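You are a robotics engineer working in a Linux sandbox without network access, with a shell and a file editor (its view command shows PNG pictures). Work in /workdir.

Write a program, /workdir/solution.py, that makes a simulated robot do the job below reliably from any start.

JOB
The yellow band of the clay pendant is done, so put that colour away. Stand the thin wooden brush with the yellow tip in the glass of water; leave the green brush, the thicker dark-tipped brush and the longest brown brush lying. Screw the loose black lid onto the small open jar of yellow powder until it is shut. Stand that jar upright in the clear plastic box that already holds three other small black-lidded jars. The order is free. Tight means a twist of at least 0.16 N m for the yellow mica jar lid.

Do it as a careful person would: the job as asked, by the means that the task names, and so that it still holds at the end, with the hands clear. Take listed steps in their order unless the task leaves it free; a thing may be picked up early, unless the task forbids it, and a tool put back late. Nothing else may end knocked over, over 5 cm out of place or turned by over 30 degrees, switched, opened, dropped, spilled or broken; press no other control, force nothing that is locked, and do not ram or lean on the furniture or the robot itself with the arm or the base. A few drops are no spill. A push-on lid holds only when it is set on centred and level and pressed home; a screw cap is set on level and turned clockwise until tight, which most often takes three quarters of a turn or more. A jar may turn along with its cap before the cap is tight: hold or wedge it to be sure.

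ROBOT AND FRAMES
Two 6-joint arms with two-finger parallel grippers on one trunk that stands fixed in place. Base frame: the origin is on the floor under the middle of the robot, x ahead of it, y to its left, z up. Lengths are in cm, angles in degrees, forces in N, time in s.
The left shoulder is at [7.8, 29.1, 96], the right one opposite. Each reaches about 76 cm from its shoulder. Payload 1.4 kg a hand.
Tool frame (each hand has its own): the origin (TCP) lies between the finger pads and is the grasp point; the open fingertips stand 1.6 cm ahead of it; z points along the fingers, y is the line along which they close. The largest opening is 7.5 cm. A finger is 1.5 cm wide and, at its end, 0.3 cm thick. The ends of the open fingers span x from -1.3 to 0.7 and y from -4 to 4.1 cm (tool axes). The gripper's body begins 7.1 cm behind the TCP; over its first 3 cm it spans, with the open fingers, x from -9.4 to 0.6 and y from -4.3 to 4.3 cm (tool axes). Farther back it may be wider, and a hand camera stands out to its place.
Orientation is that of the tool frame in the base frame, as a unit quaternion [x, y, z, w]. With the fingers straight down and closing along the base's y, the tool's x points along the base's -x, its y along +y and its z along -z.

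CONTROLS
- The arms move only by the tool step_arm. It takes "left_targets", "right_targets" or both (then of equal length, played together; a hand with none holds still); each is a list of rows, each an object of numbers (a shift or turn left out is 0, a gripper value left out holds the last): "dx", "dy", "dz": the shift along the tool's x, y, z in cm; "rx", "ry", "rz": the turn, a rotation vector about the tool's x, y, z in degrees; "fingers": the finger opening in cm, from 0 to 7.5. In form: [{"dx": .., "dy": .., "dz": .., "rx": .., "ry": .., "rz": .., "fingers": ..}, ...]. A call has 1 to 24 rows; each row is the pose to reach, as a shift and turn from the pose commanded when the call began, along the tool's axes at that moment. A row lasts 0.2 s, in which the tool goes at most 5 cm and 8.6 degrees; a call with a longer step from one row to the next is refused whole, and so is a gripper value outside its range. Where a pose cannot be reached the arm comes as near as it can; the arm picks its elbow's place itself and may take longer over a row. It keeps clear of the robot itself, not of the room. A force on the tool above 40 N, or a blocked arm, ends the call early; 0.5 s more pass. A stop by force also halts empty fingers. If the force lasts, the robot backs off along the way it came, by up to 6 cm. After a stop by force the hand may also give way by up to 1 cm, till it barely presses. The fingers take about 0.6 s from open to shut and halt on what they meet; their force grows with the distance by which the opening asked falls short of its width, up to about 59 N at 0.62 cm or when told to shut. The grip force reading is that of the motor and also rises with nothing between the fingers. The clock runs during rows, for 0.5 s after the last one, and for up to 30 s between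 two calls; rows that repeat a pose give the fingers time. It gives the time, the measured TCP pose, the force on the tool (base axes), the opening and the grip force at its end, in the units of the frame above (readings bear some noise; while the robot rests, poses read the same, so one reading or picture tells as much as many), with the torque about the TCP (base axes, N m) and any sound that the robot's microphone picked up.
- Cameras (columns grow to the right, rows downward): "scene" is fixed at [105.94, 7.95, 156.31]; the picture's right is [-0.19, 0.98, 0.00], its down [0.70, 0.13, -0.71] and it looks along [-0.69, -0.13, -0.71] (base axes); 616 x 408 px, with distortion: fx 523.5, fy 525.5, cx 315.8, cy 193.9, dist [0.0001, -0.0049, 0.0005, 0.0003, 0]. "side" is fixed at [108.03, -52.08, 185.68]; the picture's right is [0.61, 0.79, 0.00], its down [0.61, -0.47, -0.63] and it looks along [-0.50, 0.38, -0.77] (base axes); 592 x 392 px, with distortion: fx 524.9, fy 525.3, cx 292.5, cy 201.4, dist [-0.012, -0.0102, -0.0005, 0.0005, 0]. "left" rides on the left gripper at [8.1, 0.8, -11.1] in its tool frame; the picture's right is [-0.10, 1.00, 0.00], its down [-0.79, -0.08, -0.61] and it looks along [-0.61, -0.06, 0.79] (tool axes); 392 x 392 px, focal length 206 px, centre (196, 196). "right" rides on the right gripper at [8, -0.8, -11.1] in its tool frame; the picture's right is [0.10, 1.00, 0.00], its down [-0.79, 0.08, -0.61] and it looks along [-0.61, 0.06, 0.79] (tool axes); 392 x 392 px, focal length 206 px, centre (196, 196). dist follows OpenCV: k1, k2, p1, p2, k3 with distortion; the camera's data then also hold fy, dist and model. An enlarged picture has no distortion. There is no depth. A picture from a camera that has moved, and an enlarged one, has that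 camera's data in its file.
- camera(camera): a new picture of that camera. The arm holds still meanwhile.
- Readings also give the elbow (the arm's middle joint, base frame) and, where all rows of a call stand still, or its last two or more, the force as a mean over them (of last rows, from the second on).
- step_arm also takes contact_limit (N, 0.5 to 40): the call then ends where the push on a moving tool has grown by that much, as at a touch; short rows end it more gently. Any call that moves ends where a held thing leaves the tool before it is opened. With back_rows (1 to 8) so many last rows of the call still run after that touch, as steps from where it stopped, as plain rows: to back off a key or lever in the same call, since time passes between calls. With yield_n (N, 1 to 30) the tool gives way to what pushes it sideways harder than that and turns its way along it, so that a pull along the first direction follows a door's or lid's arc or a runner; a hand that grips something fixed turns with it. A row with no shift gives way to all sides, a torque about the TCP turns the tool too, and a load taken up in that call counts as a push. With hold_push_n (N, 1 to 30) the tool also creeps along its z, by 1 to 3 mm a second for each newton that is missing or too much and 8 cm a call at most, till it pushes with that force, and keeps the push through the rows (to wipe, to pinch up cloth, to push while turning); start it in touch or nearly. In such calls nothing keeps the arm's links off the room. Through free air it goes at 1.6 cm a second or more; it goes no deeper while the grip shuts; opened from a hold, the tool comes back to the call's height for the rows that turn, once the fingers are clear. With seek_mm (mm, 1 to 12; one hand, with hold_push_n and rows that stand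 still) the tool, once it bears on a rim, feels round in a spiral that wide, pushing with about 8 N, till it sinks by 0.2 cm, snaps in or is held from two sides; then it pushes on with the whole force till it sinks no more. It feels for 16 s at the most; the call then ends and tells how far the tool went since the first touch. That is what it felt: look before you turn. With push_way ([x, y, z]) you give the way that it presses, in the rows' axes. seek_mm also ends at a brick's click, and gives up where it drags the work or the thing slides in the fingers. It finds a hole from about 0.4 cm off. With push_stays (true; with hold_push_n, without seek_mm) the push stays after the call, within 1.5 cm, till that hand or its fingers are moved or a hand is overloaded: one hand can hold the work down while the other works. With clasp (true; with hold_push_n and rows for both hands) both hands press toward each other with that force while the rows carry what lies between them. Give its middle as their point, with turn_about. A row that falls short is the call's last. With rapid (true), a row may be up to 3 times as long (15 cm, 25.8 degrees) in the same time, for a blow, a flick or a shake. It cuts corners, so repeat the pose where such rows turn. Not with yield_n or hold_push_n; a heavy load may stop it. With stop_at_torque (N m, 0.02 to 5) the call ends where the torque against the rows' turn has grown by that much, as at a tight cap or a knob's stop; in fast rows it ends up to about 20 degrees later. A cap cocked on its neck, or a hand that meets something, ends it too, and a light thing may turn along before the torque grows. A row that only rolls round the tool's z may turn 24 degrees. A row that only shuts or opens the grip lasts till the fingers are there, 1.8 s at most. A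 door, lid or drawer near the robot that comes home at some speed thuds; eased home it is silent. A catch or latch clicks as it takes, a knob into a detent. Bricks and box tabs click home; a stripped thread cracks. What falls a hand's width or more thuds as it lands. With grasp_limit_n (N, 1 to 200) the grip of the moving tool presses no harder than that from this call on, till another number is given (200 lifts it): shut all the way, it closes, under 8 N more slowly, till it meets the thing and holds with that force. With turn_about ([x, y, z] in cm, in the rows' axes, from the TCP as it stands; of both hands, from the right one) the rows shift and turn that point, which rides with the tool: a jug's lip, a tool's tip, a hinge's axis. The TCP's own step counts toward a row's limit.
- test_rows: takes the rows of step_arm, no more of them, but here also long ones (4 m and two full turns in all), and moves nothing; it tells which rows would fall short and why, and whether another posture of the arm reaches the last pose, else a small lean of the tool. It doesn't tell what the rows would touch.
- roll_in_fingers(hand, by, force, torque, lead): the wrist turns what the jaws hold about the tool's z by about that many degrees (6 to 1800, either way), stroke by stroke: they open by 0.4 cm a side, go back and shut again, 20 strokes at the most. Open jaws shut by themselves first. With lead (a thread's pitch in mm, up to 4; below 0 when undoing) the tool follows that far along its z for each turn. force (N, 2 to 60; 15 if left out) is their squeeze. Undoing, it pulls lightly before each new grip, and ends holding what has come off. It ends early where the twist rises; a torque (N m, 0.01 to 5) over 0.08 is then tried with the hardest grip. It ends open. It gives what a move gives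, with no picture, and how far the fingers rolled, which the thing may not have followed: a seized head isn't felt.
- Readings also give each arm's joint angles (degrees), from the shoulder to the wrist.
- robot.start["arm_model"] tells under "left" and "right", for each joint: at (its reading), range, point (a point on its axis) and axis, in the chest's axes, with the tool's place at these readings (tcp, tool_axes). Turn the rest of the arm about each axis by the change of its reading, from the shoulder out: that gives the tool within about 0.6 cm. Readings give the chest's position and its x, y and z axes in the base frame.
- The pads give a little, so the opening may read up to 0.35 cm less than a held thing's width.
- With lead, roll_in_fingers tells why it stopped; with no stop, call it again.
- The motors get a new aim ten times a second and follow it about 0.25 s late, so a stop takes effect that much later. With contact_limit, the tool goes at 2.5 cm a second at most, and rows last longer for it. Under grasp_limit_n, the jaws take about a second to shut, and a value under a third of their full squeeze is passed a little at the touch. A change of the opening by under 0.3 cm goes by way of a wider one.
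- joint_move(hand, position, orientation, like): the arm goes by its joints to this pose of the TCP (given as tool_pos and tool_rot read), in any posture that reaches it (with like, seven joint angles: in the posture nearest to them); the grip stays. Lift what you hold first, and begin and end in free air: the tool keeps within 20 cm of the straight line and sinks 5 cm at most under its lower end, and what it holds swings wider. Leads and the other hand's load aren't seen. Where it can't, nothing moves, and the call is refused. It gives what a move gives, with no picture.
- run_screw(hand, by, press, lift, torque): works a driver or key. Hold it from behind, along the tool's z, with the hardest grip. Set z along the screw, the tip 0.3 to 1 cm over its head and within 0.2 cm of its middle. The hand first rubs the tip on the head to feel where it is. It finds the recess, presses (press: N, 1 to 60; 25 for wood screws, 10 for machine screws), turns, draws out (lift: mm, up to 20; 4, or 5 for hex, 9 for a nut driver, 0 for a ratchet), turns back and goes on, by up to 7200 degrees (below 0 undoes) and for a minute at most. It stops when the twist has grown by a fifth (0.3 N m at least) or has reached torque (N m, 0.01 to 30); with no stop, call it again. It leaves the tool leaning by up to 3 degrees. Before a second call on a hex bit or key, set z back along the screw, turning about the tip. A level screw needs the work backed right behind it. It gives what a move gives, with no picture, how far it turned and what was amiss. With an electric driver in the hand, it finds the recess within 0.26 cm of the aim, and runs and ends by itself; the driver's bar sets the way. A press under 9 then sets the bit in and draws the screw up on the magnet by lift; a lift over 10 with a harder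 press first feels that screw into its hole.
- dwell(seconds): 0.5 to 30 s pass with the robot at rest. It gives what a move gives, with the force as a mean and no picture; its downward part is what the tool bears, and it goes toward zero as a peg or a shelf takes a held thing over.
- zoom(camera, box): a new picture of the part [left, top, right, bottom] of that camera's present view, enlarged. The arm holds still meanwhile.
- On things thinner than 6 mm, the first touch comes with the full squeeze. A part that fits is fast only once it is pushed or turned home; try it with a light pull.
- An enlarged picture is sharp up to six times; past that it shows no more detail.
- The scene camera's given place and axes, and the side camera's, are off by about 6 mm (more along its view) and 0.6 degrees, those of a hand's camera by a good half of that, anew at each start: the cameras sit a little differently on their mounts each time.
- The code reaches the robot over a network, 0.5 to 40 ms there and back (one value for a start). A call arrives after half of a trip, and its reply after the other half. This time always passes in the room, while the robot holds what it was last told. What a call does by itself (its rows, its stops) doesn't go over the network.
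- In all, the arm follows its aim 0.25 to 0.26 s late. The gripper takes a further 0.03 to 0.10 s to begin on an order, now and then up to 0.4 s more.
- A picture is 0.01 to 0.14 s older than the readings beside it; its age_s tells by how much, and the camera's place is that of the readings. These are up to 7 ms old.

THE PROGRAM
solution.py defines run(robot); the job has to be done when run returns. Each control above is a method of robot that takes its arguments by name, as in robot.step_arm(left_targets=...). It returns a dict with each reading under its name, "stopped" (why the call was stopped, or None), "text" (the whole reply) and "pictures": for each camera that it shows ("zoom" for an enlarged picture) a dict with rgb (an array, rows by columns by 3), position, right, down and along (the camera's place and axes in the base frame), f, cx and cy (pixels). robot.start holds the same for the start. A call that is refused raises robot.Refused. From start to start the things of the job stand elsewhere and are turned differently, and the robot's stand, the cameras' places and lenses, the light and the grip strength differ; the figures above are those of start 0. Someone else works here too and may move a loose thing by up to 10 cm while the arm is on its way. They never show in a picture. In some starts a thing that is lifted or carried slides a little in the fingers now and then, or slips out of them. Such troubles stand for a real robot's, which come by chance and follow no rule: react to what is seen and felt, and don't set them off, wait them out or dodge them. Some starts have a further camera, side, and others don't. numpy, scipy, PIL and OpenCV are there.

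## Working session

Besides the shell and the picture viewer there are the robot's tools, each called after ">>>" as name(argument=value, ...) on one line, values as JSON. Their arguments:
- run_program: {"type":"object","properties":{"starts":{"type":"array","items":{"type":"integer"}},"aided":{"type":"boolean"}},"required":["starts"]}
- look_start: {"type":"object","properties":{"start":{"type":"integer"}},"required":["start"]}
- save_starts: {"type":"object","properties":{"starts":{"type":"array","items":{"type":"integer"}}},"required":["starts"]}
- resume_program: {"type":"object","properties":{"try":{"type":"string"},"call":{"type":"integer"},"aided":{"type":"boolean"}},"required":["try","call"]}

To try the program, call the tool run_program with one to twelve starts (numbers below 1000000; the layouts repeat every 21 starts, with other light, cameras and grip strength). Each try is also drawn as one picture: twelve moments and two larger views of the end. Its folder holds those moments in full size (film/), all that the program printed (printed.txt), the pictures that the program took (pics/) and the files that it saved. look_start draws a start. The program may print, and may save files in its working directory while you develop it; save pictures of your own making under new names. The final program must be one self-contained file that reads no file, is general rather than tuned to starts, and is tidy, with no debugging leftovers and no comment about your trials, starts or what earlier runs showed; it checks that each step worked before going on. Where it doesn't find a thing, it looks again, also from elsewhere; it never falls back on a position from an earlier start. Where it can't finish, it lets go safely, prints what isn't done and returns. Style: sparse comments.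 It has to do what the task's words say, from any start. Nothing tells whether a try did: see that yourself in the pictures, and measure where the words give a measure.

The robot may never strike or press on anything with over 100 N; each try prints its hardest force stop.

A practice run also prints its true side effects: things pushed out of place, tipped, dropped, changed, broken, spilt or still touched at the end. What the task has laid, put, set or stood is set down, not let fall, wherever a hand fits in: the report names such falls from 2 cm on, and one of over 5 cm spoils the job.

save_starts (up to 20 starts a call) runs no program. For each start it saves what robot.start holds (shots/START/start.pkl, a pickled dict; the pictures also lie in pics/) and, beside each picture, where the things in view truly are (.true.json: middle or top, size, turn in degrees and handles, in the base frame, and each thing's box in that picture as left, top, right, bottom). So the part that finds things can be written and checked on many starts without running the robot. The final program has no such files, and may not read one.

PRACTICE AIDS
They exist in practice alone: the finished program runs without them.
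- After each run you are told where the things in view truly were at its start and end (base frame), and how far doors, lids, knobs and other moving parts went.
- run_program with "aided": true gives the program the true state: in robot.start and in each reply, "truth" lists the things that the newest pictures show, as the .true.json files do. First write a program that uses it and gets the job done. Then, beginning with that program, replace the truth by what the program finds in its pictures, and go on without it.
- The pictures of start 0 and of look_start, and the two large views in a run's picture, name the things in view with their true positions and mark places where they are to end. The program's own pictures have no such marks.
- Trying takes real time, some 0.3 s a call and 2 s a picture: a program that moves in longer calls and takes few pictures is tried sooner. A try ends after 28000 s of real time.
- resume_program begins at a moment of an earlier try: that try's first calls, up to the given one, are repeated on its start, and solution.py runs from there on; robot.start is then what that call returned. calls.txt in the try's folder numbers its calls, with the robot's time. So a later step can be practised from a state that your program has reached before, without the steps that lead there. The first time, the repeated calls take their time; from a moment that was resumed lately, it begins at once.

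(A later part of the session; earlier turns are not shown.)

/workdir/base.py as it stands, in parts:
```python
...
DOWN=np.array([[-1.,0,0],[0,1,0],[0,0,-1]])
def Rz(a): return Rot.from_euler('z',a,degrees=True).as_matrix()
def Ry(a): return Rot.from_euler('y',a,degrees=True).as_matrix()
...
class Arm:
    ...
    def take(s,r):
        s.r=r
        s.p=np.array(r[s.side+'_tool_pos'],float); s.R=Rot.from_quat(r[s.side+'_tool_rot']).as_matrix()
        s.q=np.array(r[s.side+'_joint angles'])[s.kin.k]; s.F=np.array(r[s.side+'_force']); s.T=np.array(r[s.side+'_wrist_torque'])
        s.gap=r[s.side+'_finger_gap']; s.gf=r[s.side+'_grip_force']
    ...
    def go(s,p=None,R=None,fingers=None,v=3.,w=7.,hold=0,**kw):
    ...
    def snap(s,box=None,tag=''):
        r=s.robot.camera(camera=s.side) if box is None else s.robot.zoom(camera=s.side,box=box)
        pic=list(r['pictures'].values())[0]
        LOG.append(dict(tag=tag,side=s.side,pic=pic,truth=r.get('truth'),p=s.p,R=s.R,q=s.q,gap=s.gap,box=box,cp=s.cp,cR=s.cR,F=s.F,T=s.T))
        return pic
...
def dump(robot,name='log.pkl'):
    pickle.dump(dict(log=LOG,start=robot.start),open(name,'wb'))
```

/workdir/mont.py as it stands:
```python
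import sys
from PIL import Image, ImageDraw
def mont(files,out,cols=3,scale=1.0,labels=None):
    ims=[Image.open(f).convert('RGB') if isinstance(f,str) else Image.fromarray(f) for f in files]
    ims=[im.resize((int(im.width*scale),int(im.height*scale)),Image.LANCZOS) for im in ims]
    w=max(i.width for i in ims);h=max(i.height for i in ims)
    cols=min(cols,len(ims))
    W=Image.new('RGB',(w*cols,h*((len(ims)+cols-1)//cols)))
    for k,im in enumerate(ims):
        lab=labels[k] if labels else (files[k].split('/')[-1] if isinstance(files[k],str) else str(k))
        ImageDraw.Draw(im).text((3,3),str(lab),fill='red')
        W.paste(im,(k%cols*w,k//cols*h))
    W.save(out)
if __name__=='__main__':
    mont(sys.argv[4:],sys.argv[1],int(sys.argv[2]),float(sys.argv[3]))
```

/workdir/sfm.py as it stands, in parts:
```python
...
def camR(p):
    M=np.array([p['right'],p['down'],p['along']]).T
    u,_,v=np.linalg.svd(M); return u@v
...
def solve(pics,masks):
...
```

View /workdir/tmp/a.png

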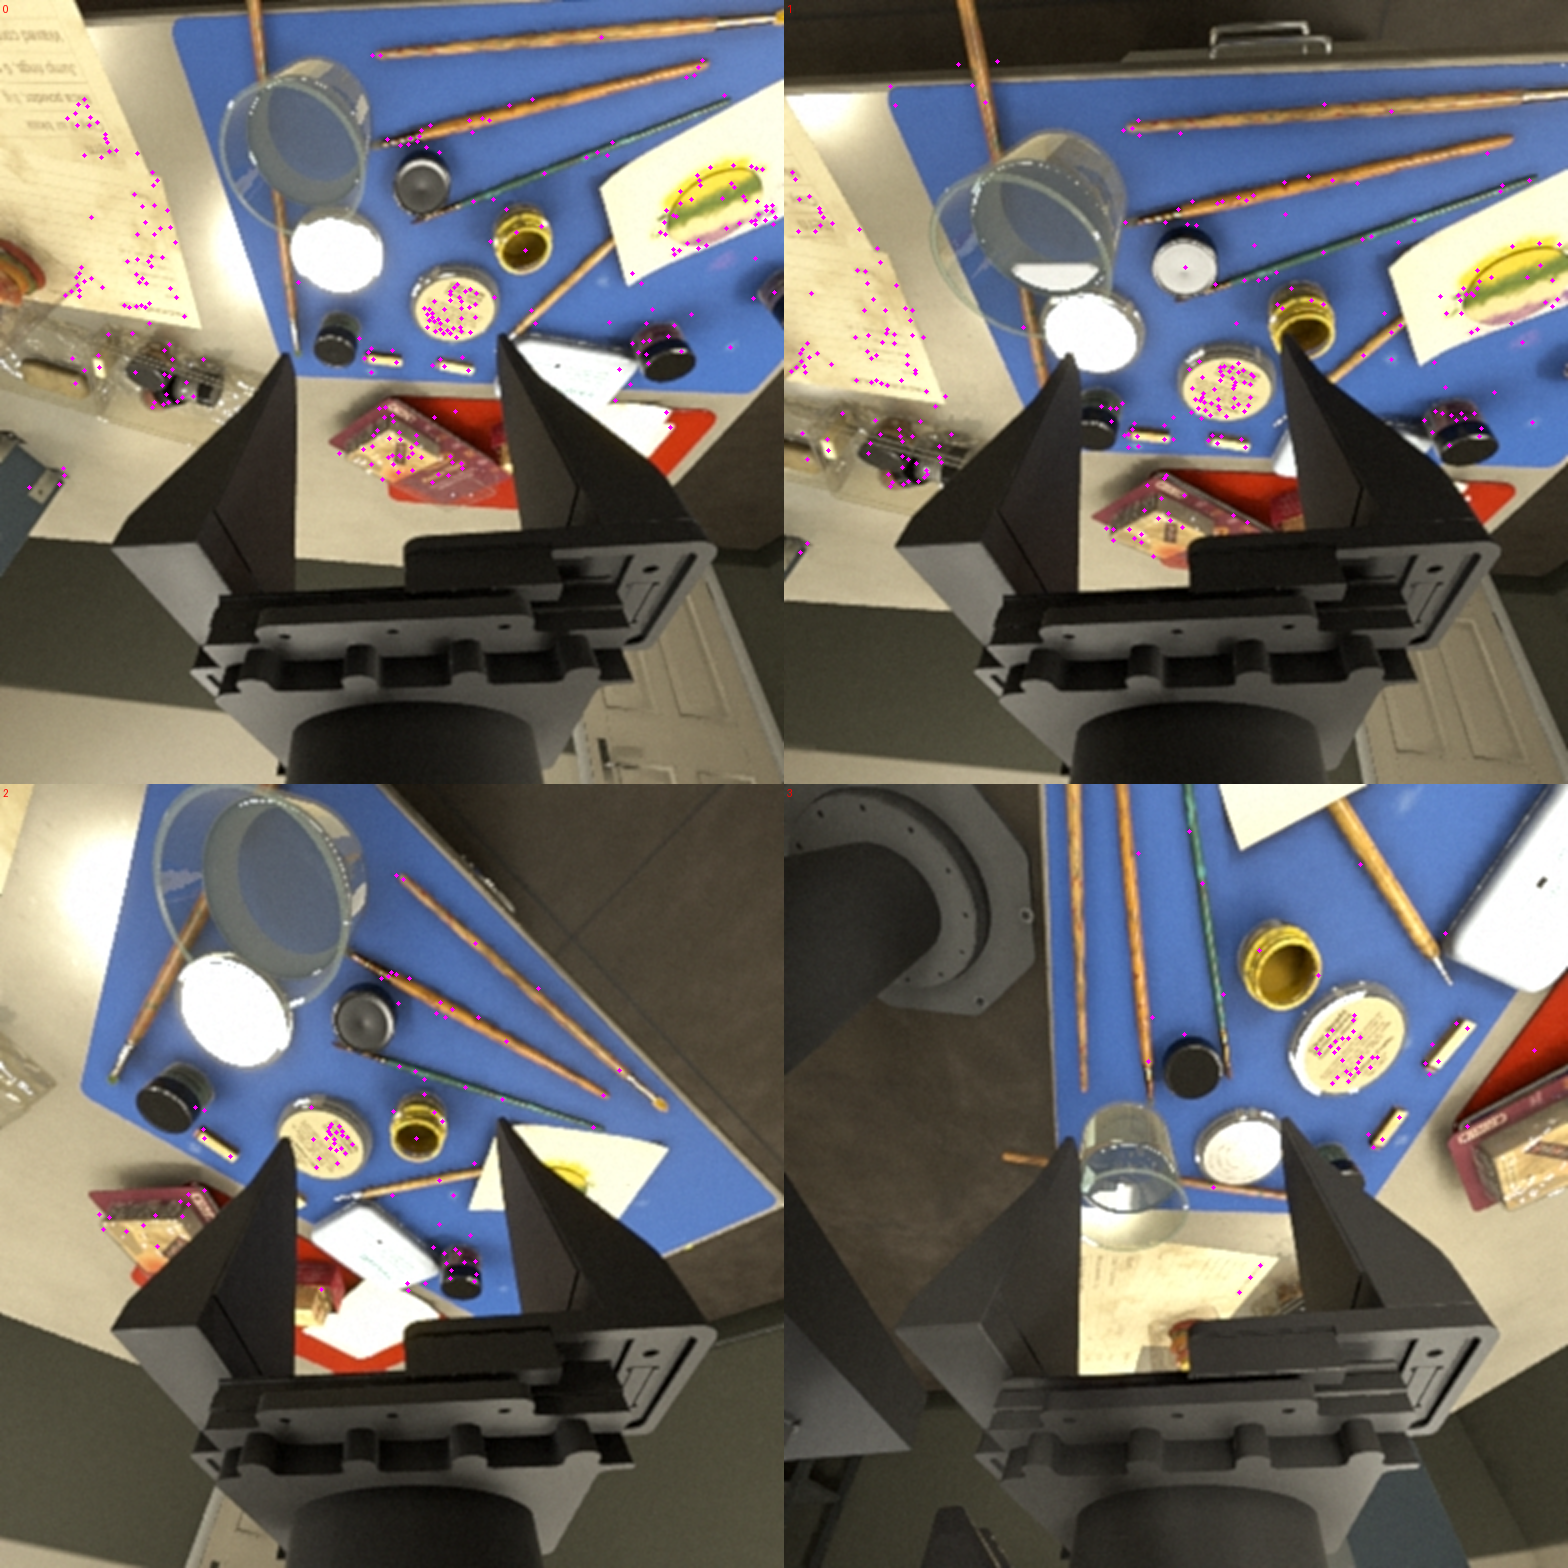

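View /workdir/tmp/b.png

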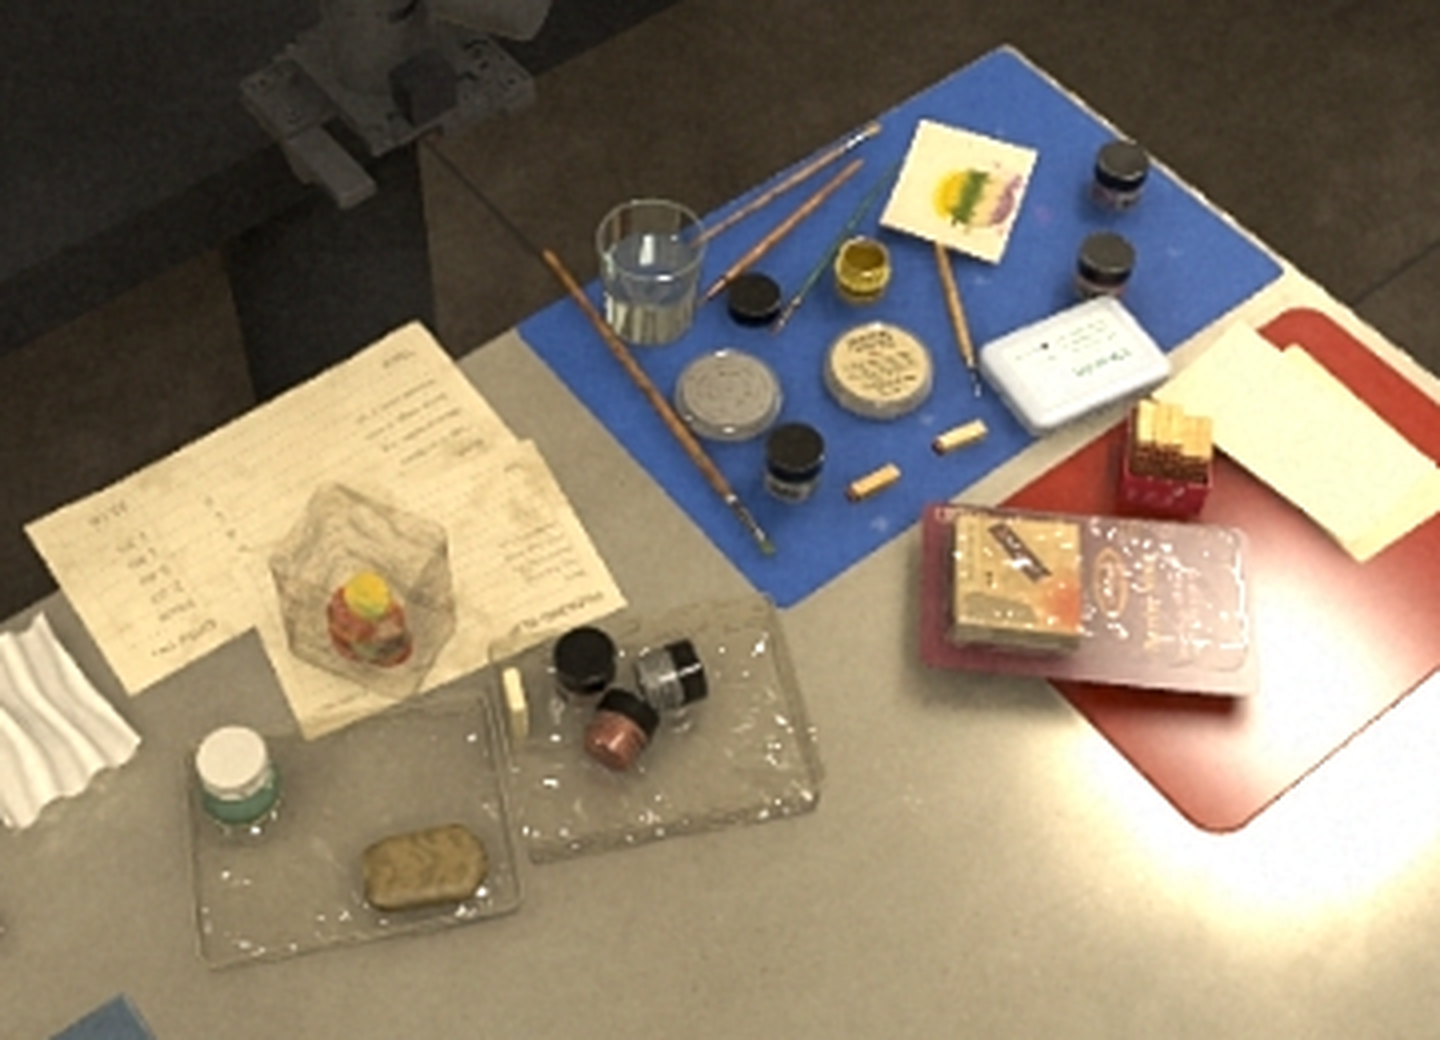

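```bash
cd /workdir; P=runs/005_start0/pics; python3 mont.py tmp/a.png 3 1 $P/002_zoom.png $P/003_zoom.png $P/006_zoom.png $P/021_zoom.png $P/022_zoom.png $P/024_zoom.png;  python3 mont.py tmp/b.png 3 1.0 $P/008_zoom.png $P/010_zoom.png $P/013_zoom.png $P/015_zoom.png $P/017_zoom.png $P/018_zoom.png; python3 -c "
from PIL import Image
import numpy as np
for f in 'ab':
    a=np.array(Image.open(f'tmp/{f}.png'))/255.; Image.fromarray((a**0.6*255).astype('uint8')).save(f'tmp/{f}.png')"
```

```text
(no output)
```

View /workdir/tmp/a.png

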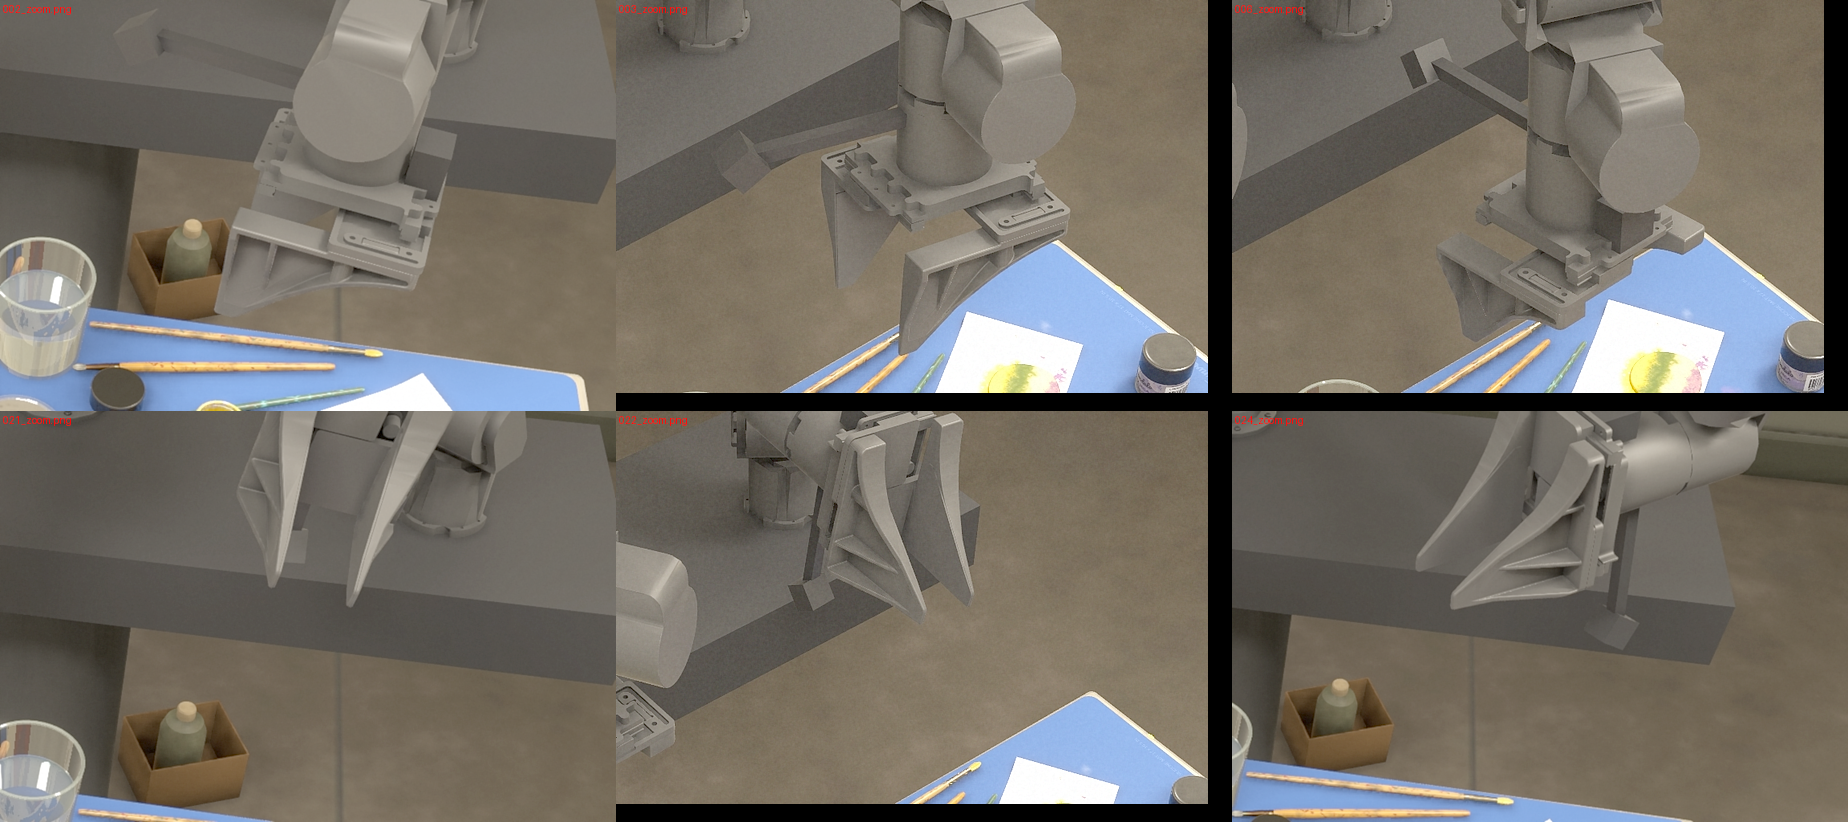

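View /workdir/tmp/b.png

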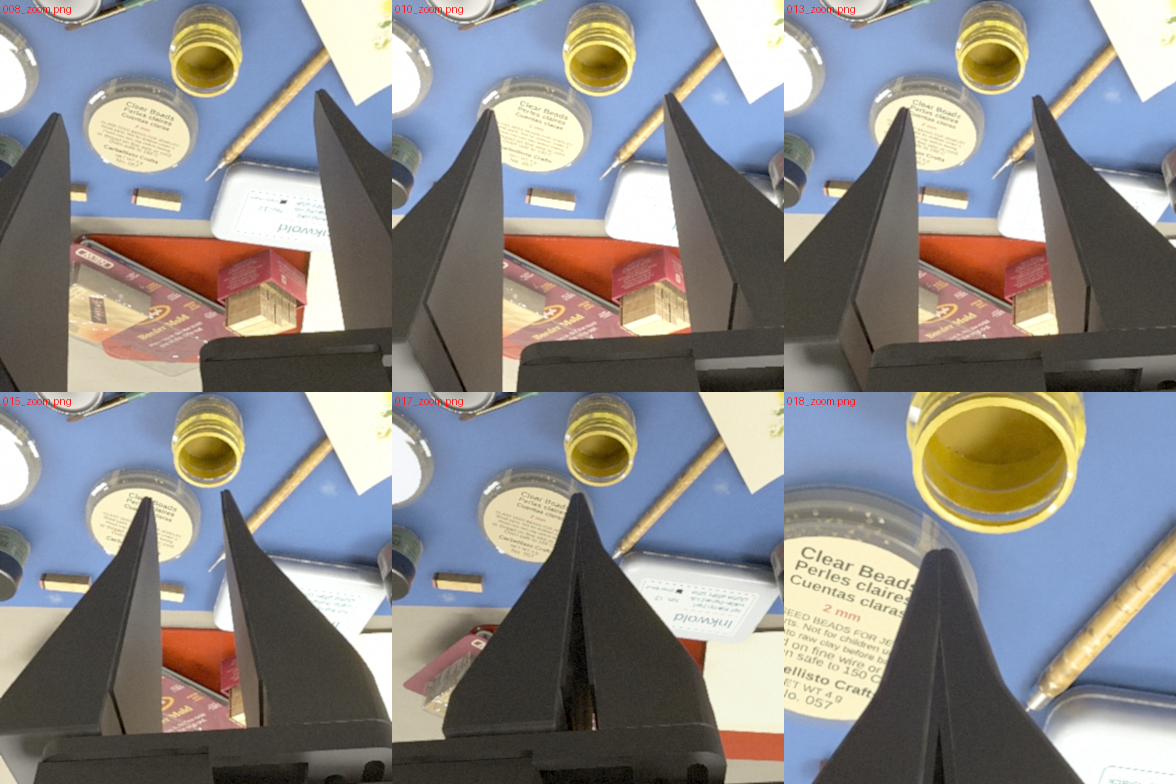

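```bash
cd /workdir; cat > exp3.py <<'E'
def run(robot):
    L=Arm(robot,'left')
    for p,yaw,t in [((40,20,96),0,-10),((46,24,94),0,-10),((46,12,94),0,-10),((42,16,93),20,0),((42,16,93),-30,0),((48,18,90),-15,-10)]:
        L.go(p,Rz(yaw)@Ry(t)@DOWN,hold=2); L.snap(tag='map')
    P=np.array([45,16,87.5])
    L.go(P,Rz(-20)@DOWN,hold=2); L.snap(tag='a')
    L.take(robot.dwell(seconds=2)); L.snap(tag='dwell')
    for ax in range(3):
        for d in (0.2,0.4,0.8,1.5,1.3,1.1,0.7,0,-0.7,-0.5,0):
            e=np.zeros(3);e[ax]=d
            L.go(P+e,hold=2); L.snap(tag=f'{ax} {d}')
    for y in (10,30,60,30,0,-40,-80,-40,-20):
        L.go(P,Rz(y)@DOWN,hold=2); L.snap(tag=f'yaw {y}')
    dump(robot)
E
cat base.py exp3.py > solution.py
python3 - <<'E'
import sys; sys.path.insert(0,'/workdir')
from base import *
for i in range(8):
    d=pickle.load(open(f'/workdir/shots/{i}/start.pkl','rb'))
    for s in ('left','right'):
        R=Rot.from_quat(d[s+'_tool_rot']).as_matrix();p=d['pictures'][s]
        print(i,s,R.T@(p['position']-d[s+'_tool_pos']),R.T@p['along'],R.T@p['right'],p['f'],p['cx'],p['cy'],p.get('dist'),p['rgb'].shape)
E
```

```text
0 left [  8.08   0.75 -11.14] [-0.61 -0.06  0.79] [-0.1  1.   0. ] 206.3 196.0 196.0 None (392, 392, 3)
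0 right [  8.16  -0.74 -11.09] [-0.61  0.06  0.79] [0.1 1.  0. ] 206.3 196.0 196.0 None (392, 392, 3)
1 left [  8.09   0.79 -11.14] [-0.61 -0.06  0.79] [-0.1  1.  -0. ] 206.3 196.0 196.0 None (392, 392, 3)
1 right [  8.09  -0.68 -11.08] [-0.61  0.06  0.79] [ 0.1  1.  -0. ] 206.3 196.0 196.0 None (392, 392, 3)
2 left [  8.05   0.84 -11.16] [-0.61 -0.06  0.79] [-0.1  1.   0. ] 206.3 196.0 196.0 None (392, 392, 3)
2 right [  7.94  -0.77 -11.09] [-0.61  0.06  0.79] [ 0.1  1.  -0. ] 206.3 196.0 196.0 None (392, 392, 3)
3 left [  8.03   0.75 -11.18] [-0.61 -0.06  0.79] [-0.1  1.   0. ] 206.3 196.0 196.0 None (392, 392, 3)
3 right [  8.02  -0.93 -11.12] [-0.61  0.06  0.79] [0.1 1.  0. ] 206.3 196.0 196.0 None (392, 392, 3)
4 left [  7.99   0.85 -11.2 ] [-0.61 -0.06  0.79] [-0.1  1.  -0. ] 206.3 196.0 196.0 None (392, 392, 3)
4 right [  7.92  -0.75 -11.12] [-0.61  0.06  0.79] [ 0.1  1.  -0. ] 206.3 196.0 196.0 None (392, 392, 3)
5 left [  8.16   0.79 -11.08] [-0.61 -0.06  0.79] [-0.1  1.   0. ] 206.3 196.0 196.0 None (392, 392, 3)
5 right [  8.05  -0.9  -11.11] [-0.61  0.06  0.79] [ 0.1  1.  -0. ] 206.3 196.0 196.0 None (392, 392, 3)
6 left [  8.02   0.73 -11.18] [-0.61 -0.06  0.79] [-0.1  1.  -0. ] 206.3 196.0 196.0 None (392, 392, 3)
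6 right [  8.07  -0.87 -11.01] [-0.61  0.06  0.79] [ 0.1  1.  -0. ] 206.3 196.0 196.0 None (392, 392, 3)
7 left [  8.06   0.83 -11.14] [-0.61 -0.06  0.79] [-0.1  1.   0. ] 206.3 196.0 196.0 None (392, 392, 3)
7 right [  7.98  -0.68 -11.09] [-0.61  0.06  0.79] [0.1 1.  0. ] 206.3 196.0 196.0 None (392, 392, 3)
```

>>> run_program(starts=[0,3])

```text
start 0: the program ran to its end; ended at 70 s after 100 calls; force stops 0; side effects: none; picture: runs/006_start0/film.png
truly, at the start (base frame, cm): round paint brush middle [36.2, 16.5, 80.4], turned 92.0 degrees; water cup top [39.5, 3.1, 80.7], turned -90.0 degrees; yellow mica jar middle [46.1, 15.5, 81.8], turned 161.0 degrees; clear pigment box top [63.9, -15.6, 80.1], turned -116.0 degrees; short paint brush middle [39.2, 14.5, 80.4], turned -79.0 degrees; brush water glass middle [39.5, 3.2, 83.9], turned -90.0 degrees; order form middle [37.1, -23.2, 80.0], its own corners [[30.6, -9.0, 80.1], [29.6, -36.9, 80.0], [43.6, -37.4, 80.0], [44.6, -9.5, 80.0]], 100% lying open; thin paint brush middle [42.4, 16.7, 80.4], turned -69.0 degrees; yellow mica jar lid middle [43.0, 9.0, 80.8], turned -90.0 degrees; long paint brush middle [44.9, -0.8, 80.5], turned -7.0 degrees; clay scrap middle [49.0, -24.4, 84.6], turned 168.0 degrees; clear plastic bag middle [48.8, -24.3, 84.5]; packing slip middle [47.4, -19.8, 80.0], its own corners [[42.7, -8.7, 80.0], [38.9, -28.3, 80.0], [52.1, -30.9, 80.0], [55.9, -11.3, 80.0]], 100% lying open; clay scrap middle [48.8, -24.6, 83.9], turned -124.0 degrees; paper scrap middle [43.7, 26.5, 80.3], its own corners [[37.3, 29.0, 80.7], [43.1, 19.7, 81.3], [50.2, 23.9, 80.8], [44.3, 33.4, 80.4]], 100% lying open; clay scrap middle [49.2, -24.3, 83.2], turned -170.0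 degrees
truly, at the end (base frame, cm): round paint brush middle [36.2, 16.5, 80.4], turned 92.0 degrees; water cup top [39.5, 3.1, 80.7], turned -90.0 degrees; yellow mica jar middle [46.1, 15.5, 81.8], turned 161.0 degrees; clear pigment box top [63.9, -15.6, 80.1], turned -116.0 degrees; thin paint brush middle [42.4, 16.7, 80.4], turned -69.0 degrees; short paint brush middle [39.2, 14.5, 80.4], turned -79.0 degrees; yellow mica jar lid middle [43.0, 9.0, 80.8], turned -90.0 degrees; silicone mat middle [48.5, 17.3, 80.1], turned -90.0 degrees; bead pot lid middle [52.2, 11.6, 81.2], turned 67.0 degrees; needle tool middle [51.8, 18.8, 80.5], turned -32.0 degrees; bead pot middle [52.2, 11.6, 80.7], turned 67.0 degrees; brush water glass middle [39.5, 3.2, 83.9], turned -90.0 degrees; paper scrap middle [43.7, 26.5, 80.3], its own corners [[37.3, 29.0, 80.7], [43.1, 19.7, 81.3], [50.2, 23.9, 80.8], [44.3, 33.4, 80.4]], 100% lying open; glitter pot lid middle [47.9, 2.9, 80.9], turned -70.0 degrees; oval clay pendant middle [45.0, 27.3, 80.3], turned -60.0 degrees; glitter pot middle [47.9, 2.9, 80.6], turned -70.0 degrees

start 3: the program ran to its end; ended at 70 s after 100 calls; force stops 0; side effects: none; picture: runs/006_start3/film.png
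truly, at the start (base frame, cm): round paint brush middle [36.2, 16.5, 80.4], turned 92.0 degrees; water cup top [39.5, 3.1, 80.7], turned -90.0 degrees; yellow mica jar middle [46.1, 15.5, 81.8], turned 161.0 degrees; clear pigment box top [63.9, -15.6, 80.1], turned -116.0 degrees; short paint brush middle [39.2, 14.5, 80.4], turned -79.0 degrees; thin paint brush middle [42.4, 16.7, 80.4], turned -69.0 degrees; paper scrap middle [43.7, 26.5, 80.3], its own corners [[37.3, 29.0, 80.7], [43.1, 19.7, 81.3], [50.2, 23.9, 80.8], [44.3, 33.4, 80.4]], 100% lying open; oval clay pendant middle [45.0, 27.3, 80.3], turned -60.0 degrees; brush water glass middle [39.5, 3.2, 83.9], turned -90.0 degrees; yellow mica jar lid middle [43.0, 9.0, 80.8], turned -90.0 degrees; silicone mat middle [48.5, 17.3, 80.1], turned -90.0 degrees; needle tool middle [51.8, 18.8, 80.5], turned -32.0 degrees; purple mica jar lid middle [50.3, 34.9, 83.0], turned 92.0 degrees; order form middle [37.1, -23.2, 80.0], its own corners [[30.6, -9.0, 80.1], [29.6, -36.9, 80.0], [43.6, -37.4, 80.0], [44.6, -9.5, 80.0]], 100% lying open; long paint brush middle [44.9, -0.8, 80.5], turned -7.0 degrees; purple mica jar middle [50.3, 34.9, 81.8], turned 92.0 degrees
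truly, at the end (base frame, cm): round paint brush middle [36.2, 16.5, 80.4], turned 92.0 degrees; water cup top [39.5, 3.1, 80.7], turned -90.0 degrees; yellow mica jar middle [46.1, 15.5, 81.8], turned 161.0 degrees; clear pigment box top [63.9, -15.6, 80.1], turned -116.0 degrees; thin paint brush middle [42.4, 16.7, 80.4], turned -69.0 degrees; silicone mat middle [48.5, 17.3, 80.1], turned -90.0 degrees; short paint brush middle [39.2, 14.5, 80.4], turned -79.0 degrees; needle tool middle [51.8, 18.8, 80.5], turned -32.0 degrees; yellow mica jar lid middle [43.0, 9.0, 80.8], turned -90.0 degrees; bead pot lid middle [52.2, 11.6, 81.2], turned 67.0 degrees; bead pot middle [52.2, 11.6, 80.7], turned 67.0 degrees; paper scrap middle [43.7, 26.5, 80.3], its own corners [[37.3, 29.0, 80.7], [43.1, 19.7, 81.3], [50.2, 23.9, 80.8], [44.3, 33.4, 80.4]], 100% lying open; oval clay pendant middle [45.0, 27.3, 80.3], turned -60.0 degrees; brush water glass middle [39.5, 3.2, 83.9], turned -90.0 degrees; glitter pot lid middle [47.9, 2.9, 80.9], turned -70.0 degrees; glitter pot middle [47.9, 2.9, 80.6], turned -70.0 degrees
```

```bash
cd /workdir; cat > an3.py <<'E'
from sfm import *
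for run in sys.argv[1:]:
    D=pickle.load(open(run+'/log.pkl','rb'));L=D['log']
    pics=[l['pic'] for l in L]
    mask=np.full((392,392),255,np.uint8);cv2.fillPoly(mask,[np.array([[135,165],[158,165],[158,285],[200,285],[200,262],[240,262],[236,155],[266,155],[375,270],[330,392],[60,392],[40,270]])],0)
    R,C,X,obs=solve(pics,[mask]*len(pics))
    pickle.dump((R,C,X,obs),open(run+'/sfm.pkl','wb'))
    for i,l in enumerate(L):
        R0=camR(l['pic']);dR=R[i]@R0.T
        tcp=C[i]+dR@(l['p']-l['pic']['position'])
        print('%-8s'%l['tag'],'cmd-err',l['p']-l['cp'],'rot err',np.round(Rot.from_matrix(dR).as_rotvec(degrees=True),1),'tcp err',tcp-l['p'],l['q'])
E
time python3 an3.py runs/006_start0 | sed 's/  */ /g'
```

```text
pts 832 obs 13842 median res 0.21530248243786265 per cam [128 199 184 112 187 289 336 322 324 318 318 306 306 316 311 340 299 293 308 300 315 332 333 331 329 326 318 309 329 324 317 328 305 318 329 321 317 336 322 312 300 212 110 49 113 242 257 53 243
 316]
map cmd-err [-0.47 -0.08 -0.02] rot err [-0.4 -0.4 -0.3] tcp err [ 1.7 -0.3 1.19] [15.8 18.1 87.2 65.7 92.2 15.8]
map cmd-err [-0.48 0.01 0.09] rot err [ 0.6 -0.8 -0.4] tcp err [ 1.64 -0.16 0.62] [ 8.3 30. 74.6 66.2 91.6 8.4]
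map cmd-err [-0.19 0.03 0.31] rot err [-1.1 0.1 -0.1] tcp err [ 0.48 -0.65 -0. ] [23.4 39. 59.7 71.9 93.5 22.6]
map cmd-err [ 0.29 -0.1 -0.3 ] rot err [ 0.2 -0.5 -0.2] tcp err [ 0.94 -0.23 0.28] [17.5 35. 70.8 74.2 90.4 36.8]
map cmd-err [-0.06 0.16 0.18] rot err [-0.3 -0.2 0.2] tcp err [ 0.62 -0.2 0.18] [21.9 36. 68. 75.6 90. -7.5]
map cmd-err [-0.01 -0.16 0.51] rot err [-0.2 -0.2 -0.4] tcp err [ 0.46 -0.33 0.17] [16.1 38.8 68.7 62.1 89.9 0.6]
a cmd-err [0.08 0.12 0.4 ] rot err [-0.1 -0.2 0.2] tcp err [-0.03 0.11 -0.02] [19.6 44.7 65.5 69.3 90.1 -0.1]
dwell cmd-err [0.08 0.12 0.39] rot err [-0. -0.2 0.2] tcp err [-0.04 0.1 -0.03] [19.6 44.7 65.5 69.3 90.1 -0.1]
0 0.2 cmd-err [-0.06 0.07 0.37] rot err [-0.1 -0.2 0.2] tcp err [-0.07 0.13 -0.05] [19.6 45. 65. 69.4 90.1 -0.1]
0 0.4 cmd-err [-0.01 0. 0.31] rot err [-0.1 -0.2 0.1] tcp err [-0.06 0.09 -0.07] [19.6 45.5 64.1 69.7 90.1 -0.2]
0 0.8 cmd-err [-0.01 -0.05 0.35] rot err [-0.1 -0.2 0. ] tcp err [-0.17 0.01 -0.14] [19.5 46.6 62.2 70.5 90.1 -0.3]
0 1.5 cmd-err [-0.09 -0.15 0.34] rot err [ 0. -0.3 -0.1] tcp err [-0.29 -0.09 -0.22] [19.4 48.5 58.8 72.1 90.1 -0.6]
0 1.3 cmd-err [ 0.05 -0.14 0.33] rot err [-0. -0.3 -0.1] tcp err [-0.22 -0.09 -0.2 ] [19.4 48.3 59.2 71.9 90.1 -0.6]
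0 1.1 cmd-err [ 0.1 -0.12 0.16] rot err [-0. -0.2 -0.1] tcp err [-0.2 -0.05 -0.18] [19.5 48.2 59.9 71.5 90.1 -0.6]
0 0.7 cmd-err [-0.02 0.01 -0.4 ] rot err [ 0.1 -0.2 0. ] tcp err [-0.22 0.07 -0.12] [19.5 47.9 61.9 70.7 90.1 -0.6]
0 0 cmd-err [-0.04 0.18 -0.43] rot err [ 0. -0.2 0.1] tcp err [-0.1 0.17 -0.02] [19.6 45.8 65.6 69. 90.1 -0.6]
0 -0.7 cmd-err [ 0.01 0.16 -0.44] rot err [-0. -0.1 0.1] tcp err [-0.06 0.17 0.09] [19.9 44.1 68.5 67.8 90.1 -0.3]
0 -0.5 cmd-err [-0.15 0.15 -0.42] rot err [-0. -0.1 0.1] tcp err [-0.09 0.18 0.08] [19.9 44.2 68.3 67.9 90.1 -0.3]
0 0 cmd-err [0. 0.04 0.19] rot err [-0.1 -0.1 -0. ] tcp err [-0.11 0.02 0. ] [19.8 44.6 66.1 68.7 90.1 -0.3]
1 0.2 cmd-err [ 0.03 -0.09 0.2 ] rot err [-0.1 -0.1 -0.1] tcp err [-0.1 -0.05 -0.03] [19.7 44.5 66.1 68.7 90.1 -0.3]
1 0.4 cmd-err [ 0.04 -0.21 0.2 ] rot err [-0.1 -0.1 -0.1] tcp err [-0.12 -0.09 0.01] [19.6 44.5 66.2 68.6 90.1 -0.5]
1 0.8 cmd-err [ 0.1 -0.27 0.17] rot err [-0. -0.1 -0.1] tcp err [-0.07 -0.07 -0.01] [19.1 44.5 66.4 68.6 90.1 -0.9]
1 1.5 cmd-err [ 0.02 -0.11 -0.19] rot err [ 0.1 -0.2 -0.1] tcp err [-0.01 -0.02 0.05] [18.1 44.3 67.6 68.2 90.1 -1.8]
1 1.3 cmd-err [ 0. 0.01 -0.19] rot err [ 0.2 -0.2 -0. ] tcp err [0.01 0.07 0.05] [18.2 44.3 67.5 68.2 90.1 -1.8]
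1 1.1 cmd-err [-0.03 0.11 -0.19] rot err [ 0.2 -0.2 0.1] tcp err [0.02 0.17 0.03] [18.4 44.4 67.4 68.3 90.1 -1.8]
1 0.7 cmd-err [-0.06 0.23 -0.14] rot err [ 0.1 -0.3 0.1] tcp err [-0.02 0.19 0.03] [18.7 44.4 67.2 68.3 90.1 -1.5]
1 0 cmd-err [0.11 0.04 0.35] rot err [-0.1 -0.2 0.1] tcp err [-0.05 0.11 -0.04] [19.7 44.7 65.5 69.2 90.1 -0.6]
1 -0.7 cmd-err [0.07 0.16 0.29] rot err [-0.1 -0.1 0.1] tcp err [-0.14 0.11 -0.08] [20.4 45.5 64.4 69.7 90.1 0.1]
1 -0.5 cmd-err [0.05 0. 0.28] rot err [-0.1 -0.1 0.1] tcp err [-0.12 0.07 -0.08] [20.4 45.4 64.6 69.6 90.1 0.1]
1 0 cmd-err [ 0.03 -0.27 0.16] rot err [-0.1 -0.2 -0.2] tcp err [-0.17 -0.09 -0.06] [20.1 45.3 65. 69.4 90.1 -0.1]
2 0.2 cmd-err [ 0.02 -0.26 -0.03] rot err [-0.1 -0.1 -0.1] tcp err [-0.18 -0.09 -0.06] [20.1 45.3 64.9 69.5 90.1 -0.1]
2 0.4 cmd-err [-0.07 -0.2 -0.23] rot err [-0.1 -0.1 -0.2] tcp err [-0.18 -0.08 -0.04] [20.1 45.3 64.9 69.8 90.1 -0.1]
2 0.8 cmd-err [-0.18 -0.15 -0.35] rot err [-0.1 -0.1 -0.1] tcp err [-0.16 -0.1 -0.06] [20.1 45.4 64.2 70.8 90.1 -0.1]
2 1.5 cmd-err [-0.16 -0.15 -0.54] rot err [-0. -0.2 -0.1] tcp err [-0.12 -0.1 -0.1 ] [20.1 45.6 62.8 72.2 90.1 -0.1]
2 1.3 cmd-err [-0.16 -0.11 -0.35] rot err [ 0. -0.2 -0.1] tcp err [-0.11 -0.12 -0.1 ] [20. 45.5 62.9 72.2 90.1 -0.1]
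2 1.1 cmd-err [-0.12 -0.14 -0.15] rot err [-0. -0.2 -0.1] tcp err [-0.1 -0.13 -0.1 ] [20.1 45.5 62.9 72. 90.1 -0.1]
2 0.7 cmd-err [-0.04 -0.15 0.02] rot err [-0.1 -0.2 -0.1] tcp err [-0.1 -0.12 -0.07] [20. 45.4 63.6 71.2 90.1 -0.1]
2 0 cmd-err [ 0.05 -0.2 0.27] rot err [-0.1 -0.1 -0.2] tcp err [-0.14 -0.07 -0.04] [20. 45.3 64.7 69.8 90.1 -0.1]
2 -0.7 cmd-err [ 0.11 -0.2 0.51] rot err [-0.2 -0.1 -0.1] tcp err [-0.17 -0.05 -0.02] [20. 45.2 65.9 68.3 90.1 -0.1]
2 -0.5 cmd-err [ 0.1 -0.2 0.3] rot err [-0.2 -0.1 -0.1] tcp err [-0.16 -0.05 -0.01] [20. 45.2 65.9 68.3 90.1 -0.1]
2 0 cmd-err [-0.18 -0.11 -0.13] rot err [-0.1 -0.1 -0.1] tcp err [-0.2 -0.03 -0.03] [20. 45.3 65.8 69.1 90.1 -0.1]
yaw 10 cmd-err [-0.05 -0.09 -0.39] rot err [ 0.4 -0.4 -0.2] tcp err [0.04 0.04 0.02] [17.2 45. 66.9 68.8 90.1 26.5]
yaw 30 cmd-err [-0.1 -0.08 -0.41] rot err [ 0.5 -0.6 -0.2] tcp err [0.2 0.1 0.15] [15.6 42.4 71.4 66.8 90.1 45.3]
yaw 60 cmd-err [-0.09 -0.16 -0.4 ] rot err [ 0.6 -0.8 -0.2] tcp err [0.43 0.23 0.51] [14.1 37.8 79.2 63.8 89.9 73.6]
yaw 30 cmd-err [-0.07 0.15 0.28] rot err [ 0.5 -0.6 0.1] tcp err [0.41 0.24 0.22] [15.2 40.7 72.6 66.3 90. 45.7]
yaw 0 cmd-err [-0.04 0.14 0.28] rot err [ 0.2 -0.3 0.2] tcp err [0.14 0.14 0.04] [17.6 43.9 67.1 68.6 89.9 18.3]
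yaw -40 cmd-err [0.13 0.04 0.16] rot err [-0.2 -0.1 0.2] tcp err [-0.18 0.09 -0.01] [ 21.5 44.5 66.4 68.6 90. -18.2]
yaw -80 cmd-err [-0.03 0.11 -0.41] rot err [-0.6 0.2 0.1] tcp err [-0.34 0.16 0.23] [ 24.6 40.7 74.4 65.4 90. -54.9]
yaw -40 cmd-err [-0.07 -0.18 0.23] rot err [-0.3 -0.1 -0.2] tcp err [-0.29 -0.08 -0.01] [ 21.9 44.1 66.9 68.6 90. -18.5]
yaw -20 cmd-err [-0.09 -0.14 0.27] rot err [-0.2 -0.1 -0.2] tcp err [-0.13 -0.08 -0. ] [20. 44.6 65.9 69. 90. -0.5]
real	0m35.462s
user	0m46.879s
sys	0m0.764s
```

```bash
cd /workdir; python3 an3.py runs/006_start3 | sed 's/  */ /g' | sed -n '1,10p;43,53p'; cat > an4.py <<'E'
from sfm import *
for run in sys.argv[1:]:
    R,C,X,obs=pickle.load(open(run+'/sfm.pkl','rb'))
    cnt=np.bincount(obs[:,1].astype(int))
    for name,c,r in [('bead',(52.2,11.6),3.5),('pendant',(45,27.3),3.5),('paper',(45,-14),9),('ink',(58.5,22),5),('mold',(68,8),8)]:
        P=X[(np.linalg.norm(X[:,:2]-c,axis=1)<r)&(cnt>5)]
        if len(P)<6: print(name,len(P)); continue
        A=np.c_[P[:,:2]-c,np.ones(len(P))];w=np.ones(len(P))
        for _ in range(30):
            s=np.linalg.lstsq(A*w[:,None],P[:,2]*w,rcond=None)[0];e=A@s-P[:,2];w=1/np.sqrt(1+(e/0.05)**2)
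        print(name,len(P),'slope deg',np.degrees(s[:2]),'z',s[2].round(2),'mad',np.median(abs(e)).round(3),P.mean(0))
E
python3 an4.py runs/006_start0 runs/006_start3
```

```text
pts 1201 obs 18796 median res 0.19235269133849725 per cam [ 90 200 231 86 195 365 451 459 458 433 457 453 443 447 459 454 414 415 459 446 440 443 437 477 454 424 464 425 457 464 447 451 428 412 424 397 419 420 449 444 425 246 135 72 118 321 404 95 360
 429]
map cmd-err [-0.11 0.06 0.08] rot err [-0.4 0.4 0.2] tcp err [-0.4 0.32 -0.75] [15.7 18.2 86.9 65.3 92.5 15.3]
map cmd-err [-0.03 0.03 0.15] rot err [-0.9 0.6 -0.1] tcp err [-0.42 -0.28 -0.51] [ 8.4 29.7 74.9 64.9 92. 8.3]
map cmd-err [-0.02 0.02 0.22] rot err [0.2 0.2 0.1] tcp err [-0.42 0.4 -0.13] [23.4 38.9 60.1 71.2 93.7 22.8]
map cmd-err [ 0.13 0.02 -0.4 ] rot err [ 0. 0.3 -0.2] tcp err [ 0. 0.09 -0.26] [17.5 35. 71. 74.4 90.6 37.1]
map cmd-err [0.07 0.15 0.24] rot err [ 0.2 -0.2 0.2] tcp err [-0.25 0.43 -0.17] [22. 36.3 67.5 75.9 90.3 -7.7]
map cmd-err [ 0.07 -0.16 0.57] rot err [-0.2 0.4 -0.1] tcp err [-0.4 -0.12 -0.14] [16.2 38.7 68.7 62. 90.2 0.4]
a cmd-err [0.02 0.1 0.33] rot err [ 0. -0. 0.1] tcp err [0.06 0.09 0.07] [19.7 44.6 65.7 69.1 90.2 0.1]
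dwell cmd-err [0.03 0.1 0.33] rot err [ 0. -0. 0.1] tcp err [0.05 0.09 0.07] [19.7 44.6 65.7 69.1 90.2 0.1]
2 0 cmd-err [-0.25 -0.03 -0.28] rot err [ 0.1 0. -0.2] tcp err [ 0.04 -0.1 0.04] [20. 45.2 66.2 68.9 90.2 0.1]
yaw 10 cmd-err [-0.09 -0.12 -0.46] rot err [ 0.1 0.2 -0.2] tcp err [ 0.16 -0.21 -0.02] [17.2 44.9 67.3 68.7 90.2 26.9]
yaw 30 cmd-err [-0.08 -0.1 -0.49] rot err [-0.1 0.4 -0.2] tcp err [ 0.27 -0.22 -0.1 ] [15.7 42.7 71.1 67.1 90.2 45. ]
yaw 60 cmd-err [-0.18 -0.1 -0.45] rot err [ 0. 0.4 -0.2] tcp err [ 0.37 -0.16 -0.2 ] [14.2 37.8 79.3 63.8 90.2 73.8]
yaw 30 cmd-err [0.12 0.1 0.21] rot err [-0.2 0.2 0.1] tcp err [ 0.33 0.04 -0.05] [15.3 41.2 71.9 66.5 90.2 45.8]
yaw 0 cmd-err [0.09 0.11 0.23] rot err [-0. 0.1 0.1] tcp err [0.16 0.03 0.01] [17.7 44.3 66.5 68.8 90.2 18.3]
yaw -40 cmd-err [ 0.02 0.1 -0.06] rot err [0.2 0. 0.1] tcp err [-0.05 0.23 0.01] [ 21.5 44.9 66.2 69. 90.2 -17.9]
yaw -80 cmd-err [-0.05 0.17 -0.49] rot err [ 0.2 -0. 0.1] tcp err [-0.08 0.52 -0.07] [ 24.6 40.8 74.3 65.6 90.1 -55.1]
yaw -40 cmd-err [ 0. -0.06 0.24] rot err [ 0.2 -0.2 -0.2] tcp err [-0.11 -0.01 0.05] [ 21.8 44.2 66.7 68.7 90.1 -18.5]
yaw -20 cmd-err [ 0.02 -0.18 0.34] rot err [ 0.1 0. -0.2] tcp err [-0.03 -0.07 0.06] [20. 44.9 65.2 69.4 90.1 -0.5]
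bead 115 slope deg [-8.13  4.25] z 80.37 mad 0.055 [51.36 12.62 80.39]
pendant 129 slope deg [-6.88  6.41] z 81.0 mad 0.08 [45.25 27.8  81.04]
paper 11 slope deg [-8.13  4.04] z 78.21 mad 0.048 [45.54 -9.86 78.53]
ink 7 slope deg [-27.13 -13.61] z 79.71 mad 0.078 [57.61 25.24 79.83]
mold 24 slope deg [ 3.56 -8.21] z 79.83 mad 0.612 [63.84  5.83 79.73]
bead 144 slope deg [ 3.55 -1.87] z 82.06 mad 0.078 [52.55 11.05 82.04]
pendant 255 slope deg [ 4.75 -4.95] z 79.7 mad 0.076 [45.43 27.07 79.76]
paper 19 slope deg [ 3.1  -1.62] z 81.15 mad 0.075 [ 49.84 -11.96  81.39]
ink 6 slope deg [ 30.94 -25.82] z 84.71 mad 0.171 [56.52 25.57 82.  ]
mold 3
```

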